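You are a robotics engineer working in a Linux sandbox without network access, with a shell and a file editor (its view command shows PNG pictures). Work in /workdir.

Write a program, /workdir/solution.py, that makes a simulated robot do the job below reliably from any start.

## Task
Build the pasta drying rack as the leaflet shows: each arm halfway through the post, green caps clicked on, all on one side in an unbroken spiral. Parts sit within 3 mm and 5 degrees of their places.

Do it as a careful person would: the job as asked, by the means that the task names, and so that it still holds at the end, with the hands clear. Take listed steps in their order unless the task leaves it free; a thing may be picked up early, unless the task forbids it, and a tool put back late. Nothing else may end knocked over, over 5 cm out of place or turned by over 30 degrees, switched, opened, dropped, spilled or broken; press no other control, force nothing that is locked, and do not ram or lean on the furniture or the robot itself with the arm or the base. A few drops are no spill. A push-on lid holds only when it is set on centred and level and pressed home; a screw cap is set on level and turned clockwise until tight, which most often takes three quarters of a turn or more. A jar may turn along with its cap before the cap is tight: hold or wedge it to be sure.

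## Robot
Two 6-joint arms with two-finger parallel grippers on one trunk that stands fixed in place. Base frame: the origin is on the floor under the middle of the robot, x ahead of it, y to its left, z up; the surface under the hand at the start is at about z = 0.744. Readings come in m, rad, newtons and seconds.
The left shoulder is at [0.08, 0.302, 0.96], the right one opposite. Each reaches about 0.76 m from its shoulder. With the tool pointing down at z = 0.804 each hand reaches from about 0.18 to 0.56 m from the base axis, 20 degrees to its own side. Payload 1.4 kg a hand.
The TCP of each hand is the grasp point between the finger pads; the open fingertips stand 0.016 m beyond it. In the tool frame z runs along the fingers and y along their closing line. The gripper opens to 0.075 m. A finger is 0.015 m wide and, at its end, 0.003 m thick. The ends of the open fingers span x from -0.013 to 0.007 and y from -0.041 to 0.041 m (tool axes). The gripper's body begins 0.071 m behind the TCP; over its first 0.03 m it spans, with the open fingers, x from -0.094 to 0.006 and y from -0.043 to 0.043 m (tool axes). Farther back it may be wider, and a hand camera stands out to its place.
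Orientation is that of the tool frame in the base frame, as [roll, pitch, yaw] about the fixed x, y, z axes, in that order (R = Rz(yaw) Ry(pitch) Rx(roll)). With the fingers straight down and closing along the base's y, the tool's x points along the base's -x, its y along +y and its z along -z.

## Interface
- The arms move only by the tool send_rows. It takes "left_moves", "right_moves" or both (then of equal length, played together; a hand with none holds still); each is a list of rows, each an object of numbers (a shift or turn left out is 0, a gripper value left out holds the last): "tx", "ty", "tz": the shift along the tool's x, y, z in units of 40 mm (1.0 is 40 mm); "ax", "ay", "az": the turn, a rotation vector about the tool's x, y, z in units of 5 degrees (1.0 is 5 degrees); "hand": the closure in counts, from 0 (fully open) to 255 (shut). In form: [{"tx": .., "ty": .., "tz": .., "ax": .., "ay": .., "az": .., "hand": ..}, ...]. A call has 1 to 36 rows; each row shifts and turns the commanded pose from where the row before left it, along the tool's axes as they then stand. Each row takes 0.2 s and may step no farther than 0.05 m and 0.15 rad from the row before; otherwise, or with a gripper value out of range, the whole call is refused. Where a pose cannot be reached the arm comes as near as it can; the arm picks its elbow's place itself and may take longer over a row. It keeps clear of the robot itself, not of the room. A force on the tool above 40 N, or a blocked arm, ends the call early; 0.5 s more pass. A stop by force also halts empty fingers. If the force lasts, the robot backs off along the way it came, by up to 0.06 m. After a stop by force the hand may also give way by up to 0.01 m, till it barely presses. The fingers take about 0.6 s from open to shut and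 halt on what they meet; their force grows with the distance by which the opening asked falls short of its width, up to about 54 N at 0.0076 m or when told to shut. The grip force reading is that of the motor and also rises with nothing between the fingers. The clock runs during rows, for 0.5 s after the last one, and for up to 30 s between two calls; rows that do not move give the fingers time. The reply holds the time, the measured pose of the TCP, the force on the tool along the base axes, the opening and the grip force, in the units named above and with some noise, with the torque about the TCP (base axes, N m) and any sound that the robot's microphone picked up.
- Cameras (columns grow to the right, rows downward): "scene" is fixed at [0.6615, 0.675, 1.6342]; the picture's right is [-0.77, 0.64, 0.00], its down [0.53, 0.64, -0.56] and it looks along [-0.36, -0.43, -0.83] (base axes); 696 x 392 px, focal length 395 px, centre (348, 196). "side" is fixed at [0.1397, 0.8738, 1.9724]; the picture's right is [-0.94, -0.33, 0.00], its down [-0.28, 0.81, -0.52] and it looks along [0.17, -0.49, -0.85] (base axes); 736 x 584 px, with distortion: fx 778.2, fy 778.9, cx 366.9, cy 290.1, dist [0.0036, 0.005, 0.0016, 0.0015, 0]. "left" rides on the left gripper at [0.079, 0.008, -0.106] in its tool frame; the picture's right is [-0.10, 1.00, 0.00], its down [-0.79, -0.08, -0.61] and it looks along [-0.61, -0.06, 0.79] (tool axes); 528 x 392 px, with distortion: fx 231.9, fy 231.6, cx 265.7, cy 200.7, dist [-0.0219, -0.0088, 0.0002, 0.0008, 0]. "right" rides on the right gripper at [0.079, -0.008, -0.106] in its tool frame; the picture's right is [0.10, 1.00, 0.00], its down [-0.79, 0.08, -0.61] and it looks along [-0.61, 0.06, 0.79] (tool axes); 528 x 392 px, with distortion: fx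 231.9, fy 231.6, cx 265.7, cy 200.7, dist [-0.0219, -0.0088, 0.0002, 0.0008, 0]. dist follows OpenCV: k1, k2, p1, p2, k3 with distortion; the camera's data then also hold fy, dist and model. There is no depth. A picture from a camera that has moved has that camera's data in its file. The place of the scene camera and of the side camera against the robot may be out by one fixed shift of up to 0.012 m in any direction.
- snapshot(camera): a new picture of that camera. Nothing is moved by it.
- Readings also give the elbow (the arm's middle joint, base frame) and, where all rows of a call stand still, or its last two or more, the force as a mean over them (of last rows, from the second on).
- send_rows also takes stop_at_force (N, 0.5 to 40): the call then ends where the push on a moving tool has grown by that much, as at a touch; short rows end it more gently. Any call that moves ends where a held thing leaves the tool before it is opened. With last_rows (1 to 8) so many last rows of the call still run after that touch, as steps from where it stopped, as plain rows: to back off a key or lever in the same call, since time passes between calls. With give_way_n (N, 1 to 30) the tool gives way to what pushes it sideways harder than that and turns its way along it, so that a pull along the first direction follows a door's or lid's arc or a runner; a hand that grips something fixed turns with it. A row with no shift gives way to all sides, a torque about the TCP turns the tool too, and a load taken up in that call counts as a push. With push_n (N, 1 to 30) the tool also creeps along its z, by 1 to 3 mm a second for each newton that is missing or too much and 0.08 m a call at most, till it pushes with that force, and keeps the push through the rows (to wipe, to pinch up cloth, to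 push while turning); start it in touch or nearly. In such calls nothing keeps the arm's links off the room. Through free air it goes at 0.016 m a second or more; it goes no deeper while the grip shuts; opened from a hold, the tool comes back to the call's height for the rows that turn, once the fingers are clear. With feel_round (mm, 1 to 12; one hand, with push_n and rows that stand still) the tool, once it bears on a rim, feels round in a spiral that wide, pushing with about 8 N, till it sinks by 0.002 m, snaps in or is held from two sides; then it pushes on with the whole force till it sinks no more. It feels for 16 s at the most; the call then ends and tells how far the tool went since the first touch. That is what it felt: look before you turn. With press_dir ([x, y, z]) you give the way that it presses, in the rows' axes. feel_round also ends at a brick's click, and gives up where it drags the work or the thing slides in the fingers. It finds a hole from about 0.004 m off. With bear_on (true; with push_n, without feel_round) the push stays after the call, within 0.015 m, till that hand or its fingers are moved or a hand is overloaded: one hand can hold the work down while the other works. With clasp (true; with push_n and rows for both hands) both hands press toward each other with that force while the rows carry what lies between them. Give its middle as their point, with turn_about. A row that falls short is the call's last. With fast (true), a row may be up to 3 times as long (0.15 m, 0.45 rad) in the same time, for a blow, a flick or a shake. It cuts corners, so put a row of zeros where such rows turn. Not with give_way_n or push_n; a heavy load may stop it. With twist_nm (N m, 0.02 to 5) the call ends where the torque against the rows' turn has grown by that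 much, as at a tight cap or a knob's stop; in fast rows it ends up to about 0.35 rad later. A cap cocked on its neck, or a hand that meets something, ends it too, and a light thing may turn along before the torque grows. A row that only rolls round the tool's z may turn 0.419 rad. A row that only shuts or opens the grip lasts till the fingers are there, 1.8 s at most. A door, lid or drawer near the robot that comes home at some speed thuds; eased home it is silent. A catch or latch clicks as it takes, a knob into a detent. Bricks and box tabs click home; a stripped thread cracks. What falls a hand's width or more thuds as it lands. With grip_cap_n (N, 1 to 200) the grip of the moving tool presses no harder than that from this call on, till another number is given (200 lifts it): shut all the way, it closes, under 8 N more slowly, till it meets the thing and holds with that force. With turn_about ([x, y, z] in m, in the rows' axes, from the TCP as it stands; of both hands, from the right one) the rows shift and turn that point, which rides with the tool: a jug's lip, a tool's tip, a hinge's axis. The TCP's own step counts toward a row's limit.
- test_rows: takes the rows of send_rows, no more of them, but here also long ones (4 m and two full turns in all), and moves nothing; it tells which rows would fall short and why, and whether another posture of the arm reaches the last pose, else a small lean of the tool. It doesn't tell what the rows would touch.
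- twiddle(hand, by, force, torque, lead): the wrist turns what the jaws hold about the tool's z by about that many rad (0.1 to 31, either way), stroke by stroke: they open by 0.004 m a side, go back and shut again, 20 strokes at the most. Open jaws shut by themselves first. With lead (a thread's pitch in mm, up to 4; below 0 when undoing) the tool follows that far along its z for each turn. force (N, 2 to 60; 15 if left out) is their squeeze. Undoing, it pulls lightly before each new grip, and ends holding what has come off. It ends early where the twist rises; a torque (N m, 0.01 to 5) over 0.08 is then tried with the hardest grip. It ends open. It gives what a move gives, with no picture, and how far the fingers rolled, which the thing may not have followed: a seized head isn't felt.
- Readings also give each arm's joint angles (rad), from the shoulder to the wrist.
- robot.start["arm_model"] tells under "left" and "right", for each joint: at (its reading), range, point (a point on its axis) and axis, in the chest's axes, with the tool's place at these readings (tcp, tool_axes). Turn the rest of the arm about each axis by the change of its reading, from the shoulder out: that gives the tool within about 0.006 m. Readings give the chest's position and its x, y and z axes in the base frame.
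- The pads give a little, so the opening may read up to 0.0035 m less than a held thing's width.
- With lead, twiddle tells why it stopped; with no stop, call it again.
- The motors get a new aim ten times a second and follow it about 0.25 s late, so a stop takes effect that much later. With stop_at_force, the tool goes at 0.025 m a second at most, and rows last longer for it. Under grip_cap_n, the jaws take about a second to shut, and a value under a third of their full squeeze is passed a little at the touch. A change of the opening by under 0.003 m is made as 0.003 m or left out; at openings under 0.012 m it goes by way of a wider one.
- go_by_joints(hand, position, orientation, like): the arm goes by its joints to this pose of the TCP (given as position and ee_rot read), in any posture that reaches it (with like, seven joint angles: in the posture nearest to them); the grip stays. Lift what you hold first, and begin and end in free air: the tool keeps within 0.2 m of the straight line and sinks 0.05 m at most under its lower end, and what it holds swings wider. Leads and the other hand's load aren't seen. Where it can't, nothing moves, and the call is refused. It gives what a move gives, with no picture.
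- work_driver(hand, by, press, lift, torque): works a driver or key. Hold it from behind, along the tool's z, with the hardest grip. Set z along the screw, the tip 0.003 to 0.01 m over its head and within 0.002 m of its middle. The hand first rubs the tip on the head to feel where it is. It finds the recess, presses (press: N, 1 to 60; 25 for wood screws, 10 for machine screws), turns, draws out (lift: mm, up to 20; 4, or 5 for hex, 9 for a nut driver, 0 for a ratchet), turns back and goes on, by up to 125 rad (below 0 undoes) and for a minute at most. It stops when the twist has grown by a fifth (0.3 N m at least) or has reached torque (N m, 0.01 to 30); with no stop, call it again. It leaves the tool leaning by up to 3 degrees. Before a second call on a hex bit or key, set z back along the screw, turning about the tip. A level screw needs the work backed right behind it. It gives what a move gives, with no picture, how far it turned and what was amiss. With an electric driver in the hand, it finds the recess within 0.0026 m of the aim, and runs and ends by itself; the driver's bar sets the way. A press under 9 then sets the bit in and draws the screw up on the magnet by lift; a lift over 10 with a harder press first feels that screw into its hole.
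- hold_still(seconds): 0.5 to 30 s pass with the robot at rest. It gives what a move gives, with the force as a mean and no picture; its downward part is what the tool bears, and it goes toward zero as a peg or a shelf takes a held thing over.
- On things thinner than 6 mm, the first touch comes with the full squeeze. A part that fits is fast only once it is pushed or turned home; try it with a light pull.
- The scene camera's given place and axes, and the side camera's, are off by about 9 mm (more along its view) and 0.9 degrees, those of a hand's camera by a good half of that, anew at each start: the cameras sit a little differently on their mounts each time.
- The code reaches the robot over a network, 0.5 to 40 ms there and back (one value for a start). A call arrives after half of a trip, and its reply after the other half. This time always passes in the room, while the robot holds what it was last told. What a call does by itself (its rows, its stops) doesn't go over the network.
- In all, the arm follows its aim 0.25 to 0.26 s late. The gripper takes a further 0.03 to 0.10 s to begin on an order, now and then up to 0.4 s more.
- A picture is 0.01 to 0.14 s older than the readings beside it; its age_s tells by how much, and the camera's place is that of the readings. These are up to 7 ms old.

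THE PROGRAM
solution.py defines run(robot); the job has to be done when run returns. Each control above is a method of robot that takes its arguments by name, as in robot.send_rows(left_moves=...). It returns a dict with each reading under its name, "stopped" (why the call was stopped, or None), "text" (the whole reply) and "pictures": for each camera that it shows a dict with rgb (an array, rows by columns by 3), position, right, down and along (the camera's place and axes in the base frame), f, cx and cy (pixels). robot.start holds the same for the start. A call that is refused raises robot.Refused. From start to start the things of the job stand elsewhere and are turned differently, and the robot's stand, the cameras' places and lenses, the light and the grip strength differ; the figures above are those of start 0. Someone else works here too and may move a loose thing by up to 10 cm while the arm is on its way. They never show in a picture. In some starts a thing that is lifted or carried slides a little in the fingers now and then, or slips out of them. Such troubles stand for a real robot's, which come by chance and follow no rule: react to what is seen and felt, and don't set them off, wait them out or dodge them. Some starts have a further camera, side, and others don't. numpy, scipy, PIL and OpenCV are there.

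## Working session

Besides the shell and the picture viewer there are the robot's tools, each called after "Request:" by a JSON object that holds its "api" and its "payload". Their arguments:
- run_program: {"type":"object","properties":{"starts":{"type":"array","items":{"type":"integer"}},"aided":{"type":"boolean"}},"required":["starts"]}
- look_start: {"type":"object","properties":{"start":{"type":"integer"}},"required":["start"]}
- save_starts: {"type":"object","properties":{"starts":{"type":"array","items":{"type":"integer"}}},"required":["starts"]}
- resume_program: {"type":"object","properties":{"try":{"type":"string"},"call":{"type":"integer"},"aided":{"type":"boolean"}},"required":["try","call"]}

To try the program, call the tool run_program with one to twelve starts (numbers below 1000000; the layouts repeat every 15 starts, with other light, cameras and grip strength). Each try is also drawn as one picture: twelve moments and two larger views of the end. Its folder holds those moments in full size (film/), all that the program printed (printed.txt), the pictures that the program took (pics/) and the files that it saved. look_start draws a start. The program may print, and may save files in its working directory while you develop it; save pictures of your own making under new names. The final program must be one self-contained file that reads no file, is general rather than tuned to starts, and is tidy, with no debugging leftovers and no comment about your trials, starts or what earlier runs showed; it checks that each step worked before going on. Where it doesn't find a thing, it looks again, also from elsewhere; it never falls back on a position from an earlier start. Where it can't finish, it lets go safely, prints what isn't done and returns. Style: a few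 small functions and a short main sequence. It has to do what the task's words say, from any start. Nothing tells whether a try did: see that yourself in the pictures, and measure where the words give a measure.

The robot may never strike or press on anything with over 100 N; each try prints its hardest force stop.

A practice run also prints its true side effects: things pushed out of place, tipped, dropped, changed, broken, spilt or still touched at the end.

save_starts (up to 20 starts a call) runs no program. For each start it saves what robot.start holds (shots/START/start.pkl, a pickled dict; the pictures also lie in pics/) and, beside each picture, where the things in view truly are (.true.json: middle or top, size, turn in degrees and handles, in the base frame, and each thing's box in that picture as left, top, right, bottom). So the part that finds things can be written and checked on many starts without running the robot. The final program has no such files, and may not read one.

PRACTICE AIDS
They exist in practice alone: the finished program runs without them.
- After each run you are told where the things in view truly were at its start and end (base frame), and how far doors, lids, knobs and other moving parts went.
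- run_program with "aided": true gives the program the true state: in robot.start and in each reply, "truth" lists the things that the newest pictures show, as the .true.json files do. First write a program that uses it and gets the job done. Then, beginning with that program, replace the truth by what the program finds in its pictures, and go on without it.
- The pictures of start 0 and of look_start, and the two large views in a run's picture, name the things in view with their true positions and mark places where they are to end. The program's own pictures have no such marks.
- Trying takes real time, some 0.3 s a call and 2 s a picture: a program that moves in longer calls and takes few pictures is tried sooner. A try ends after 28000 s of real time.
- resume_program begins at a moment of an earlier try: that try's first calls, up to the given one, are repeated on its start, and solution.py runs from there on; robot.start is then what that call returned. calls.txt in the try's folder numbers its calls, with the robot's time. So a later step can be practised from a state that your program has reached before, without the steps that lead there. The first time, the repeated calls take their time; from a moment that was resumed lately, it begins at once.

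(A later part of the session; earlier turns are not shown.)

Request:
{"api": "run_program", "payload": {"starts": [0,1,2,3,7,10,12,15], "aided": true}}

```text
start 0: the program ran to its end; ended at 188 s after 151 calls; force stops 0; side effects: none; picture: runs/024_start0/film.png
truly, at the start (base frame, m): drying rack base middle [0.411, 0.176, 0.762], turned -17.0 degrees; drying rack post middle [0.414, 0.342, 0.777], turned -95.0 degrees; drying rack arm middle [0.377, -0.06, 0.764], turned -76.0 degrees; drying rack arm middle [0.388, -0.104, 0.764], turned -76.0 degrees; drying rack arm middle [0.398, -0.147, 0.764], turned -76.0 degrees; drying rack arm middle [0.409, -0.192, 0.764], turned -76.0 degrees; drying rack arm middle [0.419, -0.235, 0.764], turned -76.0 degrees; drying rack arm middle [0.43, -0.278, 0.764], turned -76.0 degrees; arm end cap middle [0.418, 0.414, 0.755], turned -100.0 degrees; arm end cap middle [0.322, 0.543, 0.755], turned -92.0 degrees; arm end cap middle [0.532, 0.529, 0.755], turned 78.0 degrees; arm end cap middle [0.436, 0.46, 0.755], turned -40.0 degrees; arm end cap middle [0.492, 0.413, 0.755], turned -110.0 degrees; arm end cap middle [0.568, 0.252, 0.755], turned 35.0 degrees; post rest middle [0.424, 0.341, 0.76], turned -95.0 degrees; dowel rest middle [0.407, -0.168, 0.754], turned -76.0 degrees
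truly, at the end (base frame, m): drying rack base middle [0.411, 0.176, 0.762], turned -17.0 degrees; drying rack post middle [0.411, 0.176, 0.9], turned -107.0 degrees; drying rack arm middle [0.378, -0.059, 0.764], turned -77.0 degrees; drying rack arm middle [0.388, -0.104, 0.764], turned -77.0 degrees; drying rack arm middle [0.397, -0.147, 0.764], turned -77.0 degrees; drying rack arm middle [0.409, -0.191, 0.764], turned -77.0 degrees; drying rack arm middle [0.418, -0.126, 0.764], turned 103.0 degrees; drying rack arm middle [0.43, -0.278, 0.764], turned -76.0 degrees; arm end cap middle [0.384, 0.365, 0.759], turned -120.0 degrees; arm end cap middle [0.322, 0.543, 0.755], turned -92.0 degrees; arm end cap middle [0.532, 0.529, 0.755], turned 78.0 degrees; arm end cap middle [0.436, 0.46, 0.755], turned -40.0 degrees; arm end cap middle [0.492, 0.413, 0.755], turned -110.0 degrees; arm end cap middle [0.58, 0.261, 0.754], turned -178.0 degrees; pale grinder body middle [0.502, -0.496, 0.789], turned -95.0 degrees; brass grinder nut middle [0.388, -0.425, 0.752], turned -95.0 degrees

start 1: the program ran to its end; ended at 125 s after 95 calls; force stops 0; side effects: none; picture: runs/024_start1/film.png
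truly, at the start (base frame, m): drying rack base middle [0.481, -0.048, 0.758], turned -155.0 degrees; drying rack post middle [0.406, 0.14, 0.773], turned -87.0 degrees; drying rack arm middle [0.535, -0.258, 0.76], turned -105.0 degrees; drying rack arm middle [0.524, -0.302, 0.76], turned -105.0 degrees; drying rack arm middle [0.513, -0.345, 0.76], turned -105.0 degrees; drying rack arm middle [0.501, -0.389, 0.76], turned -105.0 degrees; drying rack arm middle [0.49, -0.432, 0.76], turned -105.0 degrees; drying rack arm middle [0.479, -0.475, 0.76], turned -105.0 degrees; arm end cap middle [0.403, 0.265, 0.751], turned -6.0 degrees; arm end cap middle [0.552, 0.29, 0.751], turned -41.0 degrees; arm end cap middle [0.624, 0.331, 0.751], turned -95.0 degrees; arm end cap middle [0.278, 0.054, 0.751], turned -65.0 degrees; arm end cap middle [0.486, 0.299, 0.751], turned 74.0 degrees; arm end cap middle [0.593, 0.21, 0.751], turned -97.0 degrees; post rest middle [0.415, 0.14, 0.756], turned -87.0 degrees; dowel rest middle [0.511, -0.368, 0.75], turned -105.0 degrees
truly, at the end (base frame, m): drying rack base middle [0.481, -0.048, 0.758], turned -155.0 degrees; drying rack post middle [0.406, 0.14, 0.773], turned -87.0 degrees; drying rack arm middle [0.487, -0.168, 0.748], turned 115.0 degrees; drying rack arm middle [0.493, -0.25, 0.757], turned -59.0 degrees; drying rack arm middle [0.512, -0.346, 0.76], turned -105.0 degrees; drying rack arm middle [0.501, -0.389, 0.76], turned -105.0 degrees; drying rack arm middle [0.49, -0.432, 0.76], turned -105.0 degrees; drying rack arm middle [0.479, -0.476, 0.76], turned -105.0 degrees; arm end cap middle [0.403, 0.265, 0.751], turned -6.0 degrees; arm end cap middle [0.599, 0.151, 0.75], turned -135.0 degrees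; arm end cap middle [0.638, 0.262, 0.751], turned -92.0 degrees; arm end cap middle [0.278, 0.054, 0.751], turned -65.0 degrees; arm end cap middle [0.486, 0.299, 0.751], turned 74.0 degrees; arm end cap middle [0.593, 0.21, 0.751], turned -97.0 degrees; post rest middle [0.415, 0.14, 0.756], turned -87.0 degrees; dowel rest middle [0.511, -0.368, 0.75], turned -105.0 degrees

start 2: the program ran to its end; ended at 173 s after 124 calls; force stops 0; side effects: none; picture: runs/024_start2/film.png
truly, at the start (base frame, m): drying rack base middle [0.566, 0.045, 0.762], turned 1.0 degrees; drying rack post middle [0.525, 0.253, 0.777], turned -86.0 degrees; drying rack arm middle [0.602, -0.121, 0.764], turned -81.0 degrees; drying rack arm middle [0.609, -0.166, 0.764], turned -81.0 degrees; drying rack arm middle [0.616, -0.209, 0.764], turned -81.0 degrees; drying rack arm middle [0.624, -0.254, 0.764], turned -81.0 degrees; drying rack arm middle [0.631, -0.298, 0.764], turned -81.0 degrees; drying rack arm middle [0.638, -0.342, 0.764], turned -81.0 degrees; arm end cap middle [0.458, 0.428, 0.755], turned -79.0 degrees; arm end cap middle [0.626, 0.328, 0.755], turned -48.0 degrees; arm end cap middle [0.426, 0.088, 0.755], turned -4.0 degrees; arm end cap middle [0.562, 0.329, 0.755], turned -153.0 degrees; arm end cap middle [0.597, 0.189, 0.755], turned 119.0 degrees; arm end cap middle [0.447, 0.181, 0.755], turned 39.0 degrees; post rest middle [0.535, 0.253, 0.76], turned -86.0 degrees; white burr ring middle [0.5, -0.636, 0.753], turned -86.0 degrees
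truly, at the end (base frame, m): drying rack base middle [0.566, 0.045, 0.762], turned 1.0 degrees; drying rack post middle [0.566, 0.046, 0.9], turned -89.0 degrees; drying rack arm middle [0.602, -0.121, 0.764], turned -81.0 degrees; drying rack arm middle [0.609, -0.166, 0.764], turned -81.0 degrees; drying rack arm middle [0.616, -0.209, 0.764], turned -81.0 degrees; drying rack arm middle [0.624, -0.254, 0.764], turned -81.0 degrees; drying rack arm middle [0.631, -0.298, 0.764], turned -81.0 degrees; drying rack arm middle [0.638, -0.342, 0.764], turned -81.0 degrees; arm end cap middle [0.558, 0.361, 0.755], turned -91.0 degrees; arm end cap middle [0.621, 0.327, 0.755], turned -53.0 degrees; arm end cap middle [0.426, 0.088, 0.755], turned -4.0 degrees; arm end cap middle [0.562, 0.329, 0.755], turned -153.0 degrees; arm end cap middle [0.597, 0.189, 0.755], turned 119.0 degrees; arm end cap middle [0.481, 0.196, 0.754], turned -54.0 degrees; brass grinder nut middle [0.573, -0.536, 0.752], turned -86.0 degrees; dowel rest middle [0.624, -0.231, 0.754], turned -81.0 degrees

start 3: the program ran to its end; ended at 120 s after 99 calls; force stops 0; side effects: none; picture: runs/024_start3/film.png
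truly, at the start (base frame, m): drying rack base middle [0.483, 0.0, 0.755], turned -67.0 degrees; drying rack post middle [0.398, 0.228, 0.77], turned -104.0 degrees; drying rack arm middle [0.411, -0.216, 0.757], turned -94.0 degrees; drying rack arm middle [0.408, -0.26, 0.757], turned -94.0 degrees; drying rack arm middle [0.404, -0.304, 0.757], turned -94.0 degrees; drying rack arm middle [0.401, -0.35, 0.757], turned -94.0 degrees; drying rack arm middle [0.397, -0.394, 0.757], turned -94.0 degrees; drying rack arm middle [0.394, -0.439, 0.757], turned -94.0 degrees; arm end cap middle [0.496, 0.31, 0.748], turned -89.0 degrees; arm end cap middle [0.556, 0.324, 0.748], turned 138.0 degrees; arm end cap middle [0.304, 0.164, 0.748], turned 86.0 degrees; arm end cap middle [0.372, 0.407, 0.748], turned 28.0 degrees; arm end cap middle [0.443, 0.362, 0.748], turned -179.0 degrees; arm end cap middle [0.712, 0.296, 0.748], turned 152.0 degrees; dowel rest middle [0.406, -0.328, 0.747], turned -94.0 degrees; post rest middle [0.408, 0.225, 0.754], turned -104.0 degrees
truly, at the end (base frame, m): drying rack base middle [0.483, 0.0, 0.755], turned -67.0 degrees; drying rack post middle [0.398, 0.228, 0.77], turned -104.0 degrees; drying rack arm middle [0.411, -0.216, 0.757], turned -94.0 degrees; drying rack arm middle [0.408, -0.26, 0.757], turned -94.0 degrees; drying rack arm middle [0.404, -0.304, 0.757], turned -94.0 degrees; drying rack arm middle [0.401, -0.35, 0.757], turned -94.0 degrees; drying rack arm middle [0.397, -0.394, 0.757], turned -94.0 degrees; drying rack arm middle [0.394, -0.439, 0.757], turned -94.0 degrees; arm end cap middle [0.496, 0.31, 0.748], turned -89.0 degrees; arm end cap middle [0.51, 0.229, 0.747], turned -156.0 degrees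; arm end cap middle [0.304, 0.164, 0.748], turned 86.0 degrees; arm end cap middle [0.372, 0.407, 0.748], turned 28.0 degrees; arm end cap middle [0.443, 0.362, 0.748], turned -179.0 degrees; arm end cap middle [0.579, 0.183, 0.747], turned -16.0 degrees; post rest middle [0.408, 0.225, 0.754], turned -104.0 degrees; dowel rest middle [0.406, -0.328, 0.747], turned -94.0 degrees

start 7: the program ran to its end; ended at 160 s after 122 calls; force stops 0; side effects: none; picture: runs/024_start7/film.png
truly, at the start (base frame, m): drying rack base middle [0.601, -0.087, 0.763], turned 82.0 degrees; drying rack post middle [0.531, 0.155, 0.778], turned -88.0 degrees; drying rack arm middle [0.532, -0.264, 0.765], turned -88.0 degrees; drying rack arm middle [0.534, -0.309, 0.765], turned -88.0 degrees; drying rack arm middle [0.536, -0.353, 0.765], turned -88.0 degrees; drying rack arm middle [0.537, -0.399, 0.765], turned -88.0 degrees; drying rack arm middle [0.539, -0.443, 0.765], turned -88.0 degrees; drying rack arm middle [0.541, -0.488, 0.765], turned -88.0 degrees; arm end cap middle [0.611, 0.084, 0.756], turned -45.0 degrees; arm end cap middle [0.696, 0.256, 0.756], turned -148.0 degrees; arm end cap middle [0.613, 0.389, 0.756], turned 151.0 degrees; arm end cap middle [0.544, 0.243, 0.756], turned -66.0 degrees; arm end cap middle [0.426, 0.378, 0.756], turned 28.0 degrees; arm end cap middle [0.425, 0.26, 0.756], turned 36.0 degrees; brass grinder nut middle [0.493, -0.631, 0.754], turned -92.0 degrees; white burr ring middle [0.409, -0.722, 0.754], turned -92.0 degrees
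truly, at the end (base frame, m): drying rack base middle [0.601, -0.087, 0.763], turned 82.0 degrees; drying rack post middle [0.671, 0.05, 0.791], turned -153.0 degrees; drying rack arm middle [0.531, -0.253, 0.762], turned -76.0 degrees; drying rack arm middle [0.575, -0.299, 0.774], turned 131.0 degrees; drying rack arm middle [0.536, -0.352, 0.765], turned -88.0 degrees; drying rack arm middle [0.537, -0.397, 0.765], turned -88.0 degrees; drying rack arm middle [0.539, -0.442, 0.765], turned -88.0 degrees; drying rack arm middle [0.54, -0.487, 0.765], turned -88.0 degrees; arm end cap middle [0.696, 0.256, 0.756], turned -148.0 degrees; arm end cap middle [0.613, 0.389, 0.756], turned 151.0 degrees; arm end cap middle [0.544, 0.243, 0.756], turned -66.0 degrees; arm end cap middle [0.426, 0.378, 0.756], turned 28.0 degrees; arm end cap middle [0.631, 0.1, 0.756], turned 158.0 degrees; dowel rest middle [0.54, -0.375, 0.755], turned -88.0 degrees; post rest middle [0.541, 0.156, 0.762], turned -88.0 degrees; brass grinder nut middle [0.493, -0.631, 0.754], turned -92.0 degrees

start 10: the program ran to its end; ended at 169 s after 122 calls; force stops 0; side effects: none; picture: runs/024_start10/film.png
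truly, at the start (base frame, m): drying rack base middle [0.493, -0.021, 0.761], turned -91.0 degrees; drying rack post middle [0.468, 0.266, 0.776], turned -76.0 degrees; drying rack arm middle [0.386, -0.198, 0.763], turned -77.0 degrees; drying rack arm middle [0.396, -0.242, 0.763], turned -77.0 degrees; drying rack arm middle [0.406, -0.285, 0.763], turned -77.0 degrees; drying rack arm middle [0.416, -0.33, 0.763], turned -77.0 degrees; drying rack arm middle [0.426, -0.373, 0.763], turned -77.0 degrees; drying rack arm middle [0.436, -0.417, 0.763], turned -77.0 degrees; arm end cap middle [0.652, 0.273, 0.754], turned -155.0 degrees; arm end cap middle [0.482, 0.384, 0.754], turned -31.0 degrees; arm end cap middle [0.362, 0.113, 0.754], turned -152.0 degrees; arm end cap middle [0.302, 0.12, 0.754], turned 20.0 degrees; arm end cap middle [0.426, 0.146, 0.754], turned -21.0 degrees; arm end cap middle [0.504, 0.156, 0.754], turned -161.0 degrees; dowel rest middle [0.415, -0.307, 0.753], turned -77.0 degrees; post rest middle [0.478, 0.268, 0.759], turned -76.0 degrees
truly, at the end (base frame, m): drying rack base middle [0.493, -0.021, 0.761], turned -91.0 degrees; drying rack post middle [0.493, -0.02, 0.899], turned -91.0 degrees; drying rack arm middle [0.386, -0.198, 0.763], turned -77.0 degrees; drying rack arm middle [0.396, -0.242, 0.763], turned -77.0 degrees; drying rack arm middle [0.406, -0.285, 0.763], turned -77.0 degrees; drying rack arm middle [0.416, -0.33, 0.763], turned -77.0 degrees; drying rack arm middle [0.426, -0.373, 0.763], turned -77.0 degrees; drying rack arm middle [0.436, -0.417, 0.763], turned -77.0 degrees; arm end cap middle [0.59, 0.105, 0.753], turned -157.0 degrees; arm end cap middle [0.482, 0.384, 0.754], turned -31.0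 degrees; arm end cap middle [0.5, 0.342, 0.754], turned 62.0 degrees; arm end cap middle [0.302, 0.12, 0.754], turned 20.0 degrees; arm end cap middle [0.478, 0.103, 0.754], turned 113.0 degrees; arm end cap middle [0.504, 0.156, 0.754], turned -161.0 degrees; dowel rest middle [0.415, -0.307, 0.753], turned -77.0 degrees; post rest middle [0.478, 0.268, 0.759], turned -76.0 degrees

start 12: the program ran to its end; ended at 204 s after 159 calls; force stops 0; side effects: none; picture: runs/024_start12/film.png
truly, at the start (base frame, m): drying rack base middle [0.622, -0.093, 0.76], turned -112.0 degrees; drying rack post middle [0.567, 0.128, 0.775], turned -108.0 degrees; drying rack arm middle [0.581, -0.279, 0.762], turned -102.0 degrees; drying rack arm middle [0.572, -0.323, 0.762], turned -102.0 degrees; drying rack arm middle [0.563, -0.367, 0.762], turned -102.0 degrees; drying rack arm middle [0.554, -0.411, 0.762], turned -102.0 degrees; drying rack arm middle [0.545, -0.455, 0.762], turned -102.0 degrees; drying rack arm middle [0.535, -0.499, 0.762], turned -102.0 degrees; arm end cap middle [0.49, 0.267, 0.753], turned 59.0 degrees; arm end cap middle [0.715, 0.241, 0.753], turned -74.0 degrees; arm end cap middle [0.547, 0.253, 0.753], turned 156.0 degrees; arm end cap middle [0.411, -0.08, 0.753], turned 95.0 degrees; arm end cap middle [0.407, 0.238, 0.753], turned -174.0 degrees; arm end cap middle [0.446, -0.015, 0.753], turned 31.0 degrees; dowel rest middle [0.562, -0.39, 0.752], turned -102.0 degrees
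truly, at the end (base frame, m): drying rack base middle [0.622, -0.093, 0.76], turned -112.0 degrees; drying rack post middle [0.622, -0.093, 0.898], turned -112.0 degrees; drying rack arm middle [0.581, -0.279, 0.762], turned -102.0 degrees; drying rack arm middle [0.572, -0.323, 0.762], turned -102.0 degrees; drying rack arm middle [0.563, -0.367, 0.762], turned -102.0 degrees; drying rack arm middle [0.554, -0.411, 0.762], turned -102.0 degrees; drying rack arm middle [0.545, -0.455, 0.762], turned -102.0 degrees; drying rack arm middle [0.535, -0.499, 0.762], turned -102.0 degrees; arm end cap middle [0.49, 0.267, 0.753], turned 59.0 degrees; arm end cap middle [0.715, 0.241, 0.753], turned -74.0 degrees; arm end cap middle [0.727, 0.224, 0.753], turned 164.0 degrees; arm end cap middle [0.411, -0.08, 0.753], turned 95.0 degrees; arm end cap middle [0.414, 0.232, 0.753], turned -178.0 degrees; arm end cap middle [0.502, -0.082, 0.753], turned 16.0 degrees; dowel rest middle [0.562, -0.39, 0.752], turned -102.0 degrees; post rest middle [0.576, 0.124, 0.758], turned -108.0 degrees

start 15: the program ran to its end; ended at 85 s after 73 calls; force stops 0; side effects: none; picture: runs/024_start15/film.png
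truly, at the start (base frame, m): drying rack base middle [0.398, 0.026, 0.75], turned -17.0 degrees; drying rack post middle [0.401, 0.193, 0.765], turned -95.0 degrees; drying rack arm middle [0.364, -0.21, 0.752], turned -76.0 degrees; drying rack arm middle [0.374, -0.254, 0.752], turned -76.0 degrees; drying rack arm middle [0.385, -0.297, 0.752], turned -76.0 degrees; drying rack arm middle [0.396, -0.341, 0.752], turned -76.0 degrees; drying rack arm middle [0.406, -0.384, 0.752], turned -76.0 degrees; drying rack arm middle [0.417, -0.428, 0.752], turned -76.0 degrees; arm end cap middle [0.405, 0.265, 0.743], turned -100.0 degrees; arm end cap middle [0.309, 0.394, 0.743], turned -92.0 degrees; arm end cap middle [0.519, 0.379, 0.743], turned 78.0 degrees; arm end cap middle [0.423, 0.31, 0.743], turned -40.0 degrees; arm end cap middle [0.479, 0.263, 0.743], turned -110.0 degrees; arm end cap middle [0.555, 0.103, 0.743], turned 35.0 degrees; post rest middle [0.411, 0.192, 0.749], turned -95.0 degrees; dowel rest middle [0.394, -0.318, 0.742], turned -76.0 degrees
truly, at the end (base frame, m): drying rack base middle [0.398, 0.026, 0.75], turned -17.0 degrees; drying rack post middle [0.401, 0.193, 0.765], turned -95.0 degrees; drying rack arm middle [0.364, -0.21, 0.752], turned -76.0 degrees; drying rack arm middle [0.374, -0.254, 0.752], turned -76.0 degrees; drying rack arm middle [0.385, -0.297, 0.752], turned -76.0 degrees; drying rack arm middle [0.396, -0.341, 0.752], turned -76.0 degrees; drying rack arm middle [0.406, -0.384, 0.752], turned -76.0 degrees; drying rack arm middle [0.417, -0.428, 0.752], turned -76.0 degrees; arm end cap middle [0.405, 0.265, 0.743], turned -100.0 degrees; arm end cap middle [0.309, 0.394, 0.743], turned -92.0 degrees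; arm end cap middle [0.532, 0.405, 0.742], turned 150.0 degrees; arm end cap middle [0.423, 0.31, 0.743], turned -40.0 degrees; arm end cap middle [0.543, 0.31, 0.743], turned -110.0 degrees; arm end cap middle [0.555, 0.103, 0.743], turned 35.0 degrees; post rest middle [0.411, 0.192, 0.749], turned -95.0 degrees; dowel rest middle [0.394, -0.318, 0.742], turned -76.0 degrees
```

```bash
cd /workdir && ls && wc -l src/*.py && cat dev/cfg.py
```

```text
__pycache__
dev
pics
runs
shots
solution.py
src
start0
tmp
   109 src/a_geometry.py
   124 src/b_shapes.py
   399 src/c_vision.py
   128 src/d_armmodel.py
   132 src/e_find.py
   121 src/f_plan.py
   194 src/g_rig.py
    82 src/h_survey.py
   219 src/i_handling.py
   196 src/j_post.py
   295 src/k_arms.py
   208 src/l_caps.py
   131 src/m_main.py
     2 src/z_dev.py
  2340 total
import numpy as np
def experiment(G,rig,spy,S):
    globals().update({k:v for k,v in G.items() if k[:2]!='__'})
    w=rig.world; rng=np.random.default_rng(S); look_around(rig); G['CHECKPOINT'](rig,'step1'); send0=Rig.send; arm=[None]
    def send(self,rows):
        if arm[0] in rows and len(rows[arm[0]])>3:
            r=rows[arm[0]]; i=int(rng.uniform(.05,1)*len(r))
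            for k in range(i,len(r)): r[k]=dict(r[k],hand=255*(1-(self.limbs[arm[0]].width+.006)/.075))
            print('DROP at',i,len(r)); arm[0]=None
        send0(self,rows)
    Rig.send=send
    def drop(hand,name,T):
        arm[0]=hand
        try: rig.travel(hand,T)
        except Setback as e: print(e)
        arm[0]=None; w.put(name,'table',NOWHERE); rig.grip(hand,.075); park(rig,hand)
        for c in sorted(rig.casts): study(rig,rig.picture(c),{})
    def attempt(f):
        try: f()
        except Setback as e: print('SETBACK',e); free_hands(rig); park(rig,*HANDS)
    def post():
        take_post(rig); h=w.frames['post'].parent; g=inv(w['post'])@w[h]; sp=rig.space(h)
        P=[seating_poses(w,g,q)[0] for q in range(4)]; drop(h,'post',max(P,key=sp.merit) if max(map(sp.merit,P))>0 else lookout(h,-20,.3,1,40))
    def cap():
        for c in rng.permutation(loose_caps(w)):
            g=moving_grasp(rig,LEFT,str(c))
            if g is not None:
                pick(rig,LEFT,str(c),g); drop(LEFT,str(c),tool_pose(np.r_[w['base'][:2,3]+[-.02,.2],.93],-70*DEG,10*DEG,60*DEG)); return
    def dowel():
        sp=later_space(rig,RIGHT,w); a,g=best_of([(.01*norm(w[a][:2,3]-rig.spot)+c,(a,rod_grasp(*h,from_the_top(w[a])))) for a in w.on('arm rest') for c,h in ARM_HOLDS],lambda o:picking_merit(sp,w[o[0]]@o[1]),'x',.008)
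        pick(rig,RIGHT,a,g); sp=rig.space(RIGHT); P=[pose(w['base'][:3,3]+.15*Z,d*DEG*Z)@LYING@pose(-.18*Z)@rod_grasp(-129,65,0) for d in(50,70,90)]; drop(RIGHT,a,max(P,key=lambda T:min(sp.merit(T),.01)+rng.uniform(0,.001)))
    for f in ([cap,cap,dowel,dowel,post] if S%2 else [lambda:mount_post(rig),cap,cap,cap,dowel,dowel]): attempt(f)
    G['CHECKPOINT'](rig,'dropped'); survey(rig,{},least_views=8); print('END')
```

```bash
cd /workdir && cat src/h_survey.py src/e_find.py
```

```text
# ---------------------------------------------------------------- the survey

def end_for_end(stances):
    return [pose(turn=turn * Z) @ stance for stance in stances for turn in (0, np.pi)]


def lying_post(height, rolls):
    return end_for_end([pose(height * MM * Z) @ LYING @ pose((TENON_LENGTH - POST_TOP) / 2 * MM * Z, roll * DEG * Z)
                        for roll in rolls])


HALF_TURN = np.arange(0, 180, 4) * DEG
AS_LAID_OUT = {"arm rest": (end_for_end([pose()]), HALF_TURN),
               "base": ([pose(BASE_THICK * MM * Z)], HALF_TURN[:23]),
               "post": (lying_post(33, (90,)), HALF_TURN),
               **dict.fromkeys(CAPS, ([pose(CAP_HALF * MM * Z)], [0]))}
SIDE = {LEFT: 1, RIGHT: -1}
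LOOKOUTS = [(0, 0.27, 1.08, 72), (-25, 0.4, 1.1, 60), (10, 0.42, 1.08, 62), (-40, 0.3, 1.04, 80),
            (30, 0.28, 1.04, 80), (-10, 0.48, 1.02, 66)]


def lookout(hand, outward, reach, height, pitch):
    """A tool pose high over the table, turned outward from straight ahead."""
    yaw = SIDE[hand] * outward * DEG
    return tool_pose(FOOT[hand][:3, 3] * [1, 1, 0] + [reach * np.cos(yaw), reach * np.sin(yaw), height], yaw, pitch * DEG)


def park(rig, *hands):
    for hand in hands:
        rig.travel(hand, lookout(hand, 20, 0.23, 1.06, 76))


def missing(world, names):
    return [name for name in names if world[name][0, 3] < -1]


def loose_things(world):
    return {name: stances for name, stances in AS_LAID_OUT.items() if world.frames[name].parent == "table" and world.parts(name)}


def study(rig, picture, wanted):
    """Sets a picture's camera by the things already known, then looks in it for the missing ones."""
    world = rig.world
    shares = fit(world, picture, world.parts())
    camera_set = max(shares.values(), default=0) >= 0.5
    for name in wanted:
        parts, steep = world.parts(name), unit(world[picture.camera][:3, 3] - world[name][:3, 3])[2] > 0.6
        if camera_set and steep and np.mean([shares.get(part, 1) for part in parts]) < 0.4 and in_view(world, picture, parts[0]) > 0.7:
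            LOG('   forget', name)  # DEV
            world.put(name, "table", NOWHERE)
        elif name not in CAPS and 0.4 < (share := shown(world, picture, parts, shares)) < 0.94:
            second = world.copy()
            if find(second, picture, name, *wanted[name], max(share + 0.05, 0.8)) and norm(offset(world[parts[0]], second[parts[0]])[:3]) > 0.01:
                LOG('   flip', name, share, 1)  # DEV
                world.become(second)
    for name in missing(world, wanted):
        if name not in CAPS or name == missing(world, CAPS)[0]:
            camera_set |= find(world, picture, name, *wanted[name])
    if shares.get("post", 0) >= 0.5 and not rig.threaded and world.frames["post"].parent not in HANDS:
        roll_post_to_its_holes(world, picture)
    for arm in rig.threaded.values():
        share, slid = slid_to_fit(world, picture, arm, 40)
        if camera_set and share > max(min(shares.get(part, 1) for part in world.parts(arm)) + 0.1, 0.7):
            LOG('   slid', arm, share, offset(world[arm], slid[arm])[2] / MM)  # DEV
            world.become(slid)
    if camera_set:
        rig.terrain.add(world, picture)


def survey(rig, wanted, least_views=0):
    """Looks from more and more places until the wanted things are found."""
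    park(rig, *HANDS)
    for camera in sorted(rig.casts, key=lambda camera: (camera in HANDS, camera)):
        study(rig, rig.picture(camera), wanted)
    for count, (place, hand) in enumerate(itertools.product(LOOKOUTS, HANDS)):
        if count >= least_views and not missing(rig.world, wanted):
            return
        if rig.space(hand).merit(lookout(hand, *place)) > 0.01:
            rig.travel(hand, lookout(hand, *place))
            study(rig, rig.picture(hand), wanted)
    if missing(rig.world, wanted):
        raise Setback("not found: " + ", ".join(missing(rig.world, wanted)))
# ---------------------------------------------------------------- finding things on the table

CELL = 0.005
GRID = np.dstack(np.meshgrid(np.arange(0, 1, CELL), np.arange(-0.8, 0.85, CELL), indexing="ij"))
NOWHERE = pose([-50, 0, 0])


def distance_to(mask):
    return cv2.distanceTransform(np.uint8(~mask), cv2.DIST_L2, 5) * CELL


def grown(mask, metres):
    return distance_to(mask) <= metres


def cells(points):
    index = np.rint((points[..., :2] - GRID[0, 0]) / CELL).astype(int)
    return tuple(np.clip(index, 0, np.array(GRID.shape[:2]) - 1).T)


def footprint(bodies, corner=GRID[0, 0], size=GRID.shape[:2]):
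    """The cells that these bodies cover, seen from above."""
    mask = np.zeros(size, np.uint8)
    for shape, T in bodies:
        for solid in shape.solids:
            points = (apply(T, solid.corners)[:, :2] - corner)[:, ::-1] / CELL
            cv2.fillConvexPoly(mask, cv2.convexHull(np.int32(np.rint(points * 8))), 1, shift=3)
    return mask > 0


def hull(mask):
    return cv2.fillConvexPoly(np.uint8(mask), cv2.convexHull(cv2.findNonZero(np.uint8(mask))), 1) > 0 if mask.any() else mask


def from_above(world, picture, height):
    """The picture's materials laid onto a level plane over the table, and the cells that it shows."""
    points = np.c_[GRID.reshape(-1, 2), np.full(GRID.size // 2, world["table"][2, 3] + height)]
    camera = world[picture.camera]
    pixels = picture.project(apply(inv(camera), points))
    seen = picture.holds(pixels) & (unit(camera[:3, 3] - points)[:, 2] > 0.5)
    seen[seen] = ~world.hidden(camera[:3, 3], points[seen])
    seen = seen.reshape(GRID.shape[:2])
    return sample(picture.material, pixels.reshape(GRID.shape)) * seen[..., None], seen


def likely_spots(view, bodies, material, turns):
    """The places where the footprint of these bodies shows in its material, with bare table round it."""
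    materials, seen = view
    materials = materials * grown(hull(~grown(materials[..., BLUE] < 0.7, 0.011)), 0.03)[..., None]
    half = int(max(norm(apply(T, shape.points)[:, :2], axis=1).max() for shape, T in bodies) / CELL) + 9
    scores = []
    for turn in turns:
        inner = footprint([(shape, pose(turn=turn * Z) @ T) for shape, T in bodies], -half * CELL, (2 * half + 1,) * 2)
        band = grown(inner, 0.036) & ~grown(inner, 0.016)
        filled, bare = (cv2.filter2D(materials[..., kind] + np.float32(unseen) * ~seen, -1, mask / mask.sum(),
                                     borderType=cv2.BORDER_CONSTANT)
                        for kind, unseen, mask in ((material, 0.3, inner), (BLUE, 0.4, band)))
        scores.append((filled + 0.6 * bare) * (filled > 0.6) * (bare > 0.3))
    turn, score, spots = np.argmax(scores, axis=0), np.max(scores, axis=0), []
    while score.max() > 0 and len(spots) < 2:
        cell = np.unravel_index(score.argmax(), score.shape)
        spots.append(pose([*GRID[cell], 0], turns[turn[cell]] * Z))
        score[norm(GRID - GRID[cell], axis=2) < 0.04] = 0
    return spots


def find(world, picture, name, stances, turns, needed=0.7):
    """Looks all over a picture for a thing that rests on the table in one of these stances."""
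    cleared = world.copy()
    cleared.put(name, "table", NOWHERE @ stances[0])
    bodies, parts = [(shape, inv(cleared["table"] @ NOWHERE) @ T) for shape, T in cleared.bodies(name).values()], world.parts(name)
    view = from_above(cleared, picture, np.mean([apply(T, shape.centre)[2] for shape, T in bodies]))
    best, best_share, taken = None, needed, footprint(cleared.bodies("table").values())
    for spot, stance in itertools.product(likely_spots(view, bodies, world.frames[parts[0]].shape.material, turns), stances):
        trial = cleared.copy()
        trial.put(name, "table", spot @ stance)
        trial.loosen(name, spread((12, 12, 0), 4 * Z), about=spot)
        share = shown(trial, picture, parts, fit(trial, picture, parts))
        LOG('   find', name, spot[:2, 3], round(share, 2))  # DEV
        if share > best_share and taken[footprint(trial.bodies(name).values())].mean() < 0.25:
            best, best_share = trial, share
    if best:
        settled = world.copy()
        settled.put(name, "table", best.frames[name].local)
        settled.loosen(name, spread((100, 100, 0), 30 * Z * (len(turns) > 1)), about=pose(best[name][:3, 3]))
        as_seen = settled[picture.camera] @ inv(best[picture.camera]) @ best[name]
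        settled.constrain(name, picture.camera, as_seen, spread(8, 4), as_seen)
        if max(fit(settled, picture, parts, breadths=(0.5, 0.2)).values(), default=0) > 0.6:
            world.become(settled)
            return True
    return False


def shown(world, picture, parts, shares):
    """How well some parts fit a picture, going by their shares and by how much of them is in view."""
    return np.mean([shares.get(part, 0) * min(1, 1.25 * in_view(world, picture, part)) for part in parts])


def in_view(world, picture, name):
    """The share of a thing's outline that lies in the picture and is not covered by other things."""
    camera, others = world[picture.camera], world.copy()
    others.put(name, None, NOWHERE)
    points = apply(world[name], world.frames[name].shape.outline(apply(inv(world[name]), camera[:3, 3]))[::4, 0])
    return np.mean(picture.holds(picture.project(apply(inv(camera), points))) & ~others.hidden(camera[:3, 3], points))


class Terrain:
    """Where the table is bare, and how high unknown things may stand where it is not."""

    def __init__(self):
        self.bare = np.zeros(GRID.shape[:2], bool)
        self.inland = self.height = np.zeros(GRID.shape[:2])

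    def add(self, world, picture):
        blue = from_above(world, picture, 0)[0][..., BLUE] > 0.5
        self.bare |= grown(~grown(~blue, 0.006), 0.006)
        self.bare |= grown(footprint(world.bodies("table").values()), 0.015)
        _, patches, stats, _ = cv2.connectedComponentsWithStats(np.uint8(self.bare))
        table = hull(patches == 1 + stats[1:, cv2.CC_STAT_AREA].argmax())
        self.inland = distance_to(~table)
        unknown = grown(distance_to(self.bare | ~np.maximum.accumulate(table, axis=0)) > 0.011, 0.009)
        height = leaning_back(unknown, table)
        self.height = np.maximum(*(cv2.dilate(height - less, cv2.getStructuringElement(cv2.MORPH_ELLIPSE, (size, size)))
                                   for less, size in ((0, 7), (0.035, 13))))


def leaning_back(unknown, table):
    """The heights of things on these cells, if they lean away from the table's near edge as the leaflet does."""
    distance = norm(GRID, axis=2)
    inward = unit(GRID[table & (distance < distance[table].min() + 0.03)].mean(0))
    ahead = [unknown[cells(GRID - way * inward)].T for way in np.arange(0, 0.145, CELL)]
    return 1.9 * CELL * np.logical_and.accumulate(ahead).sum(0)
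```

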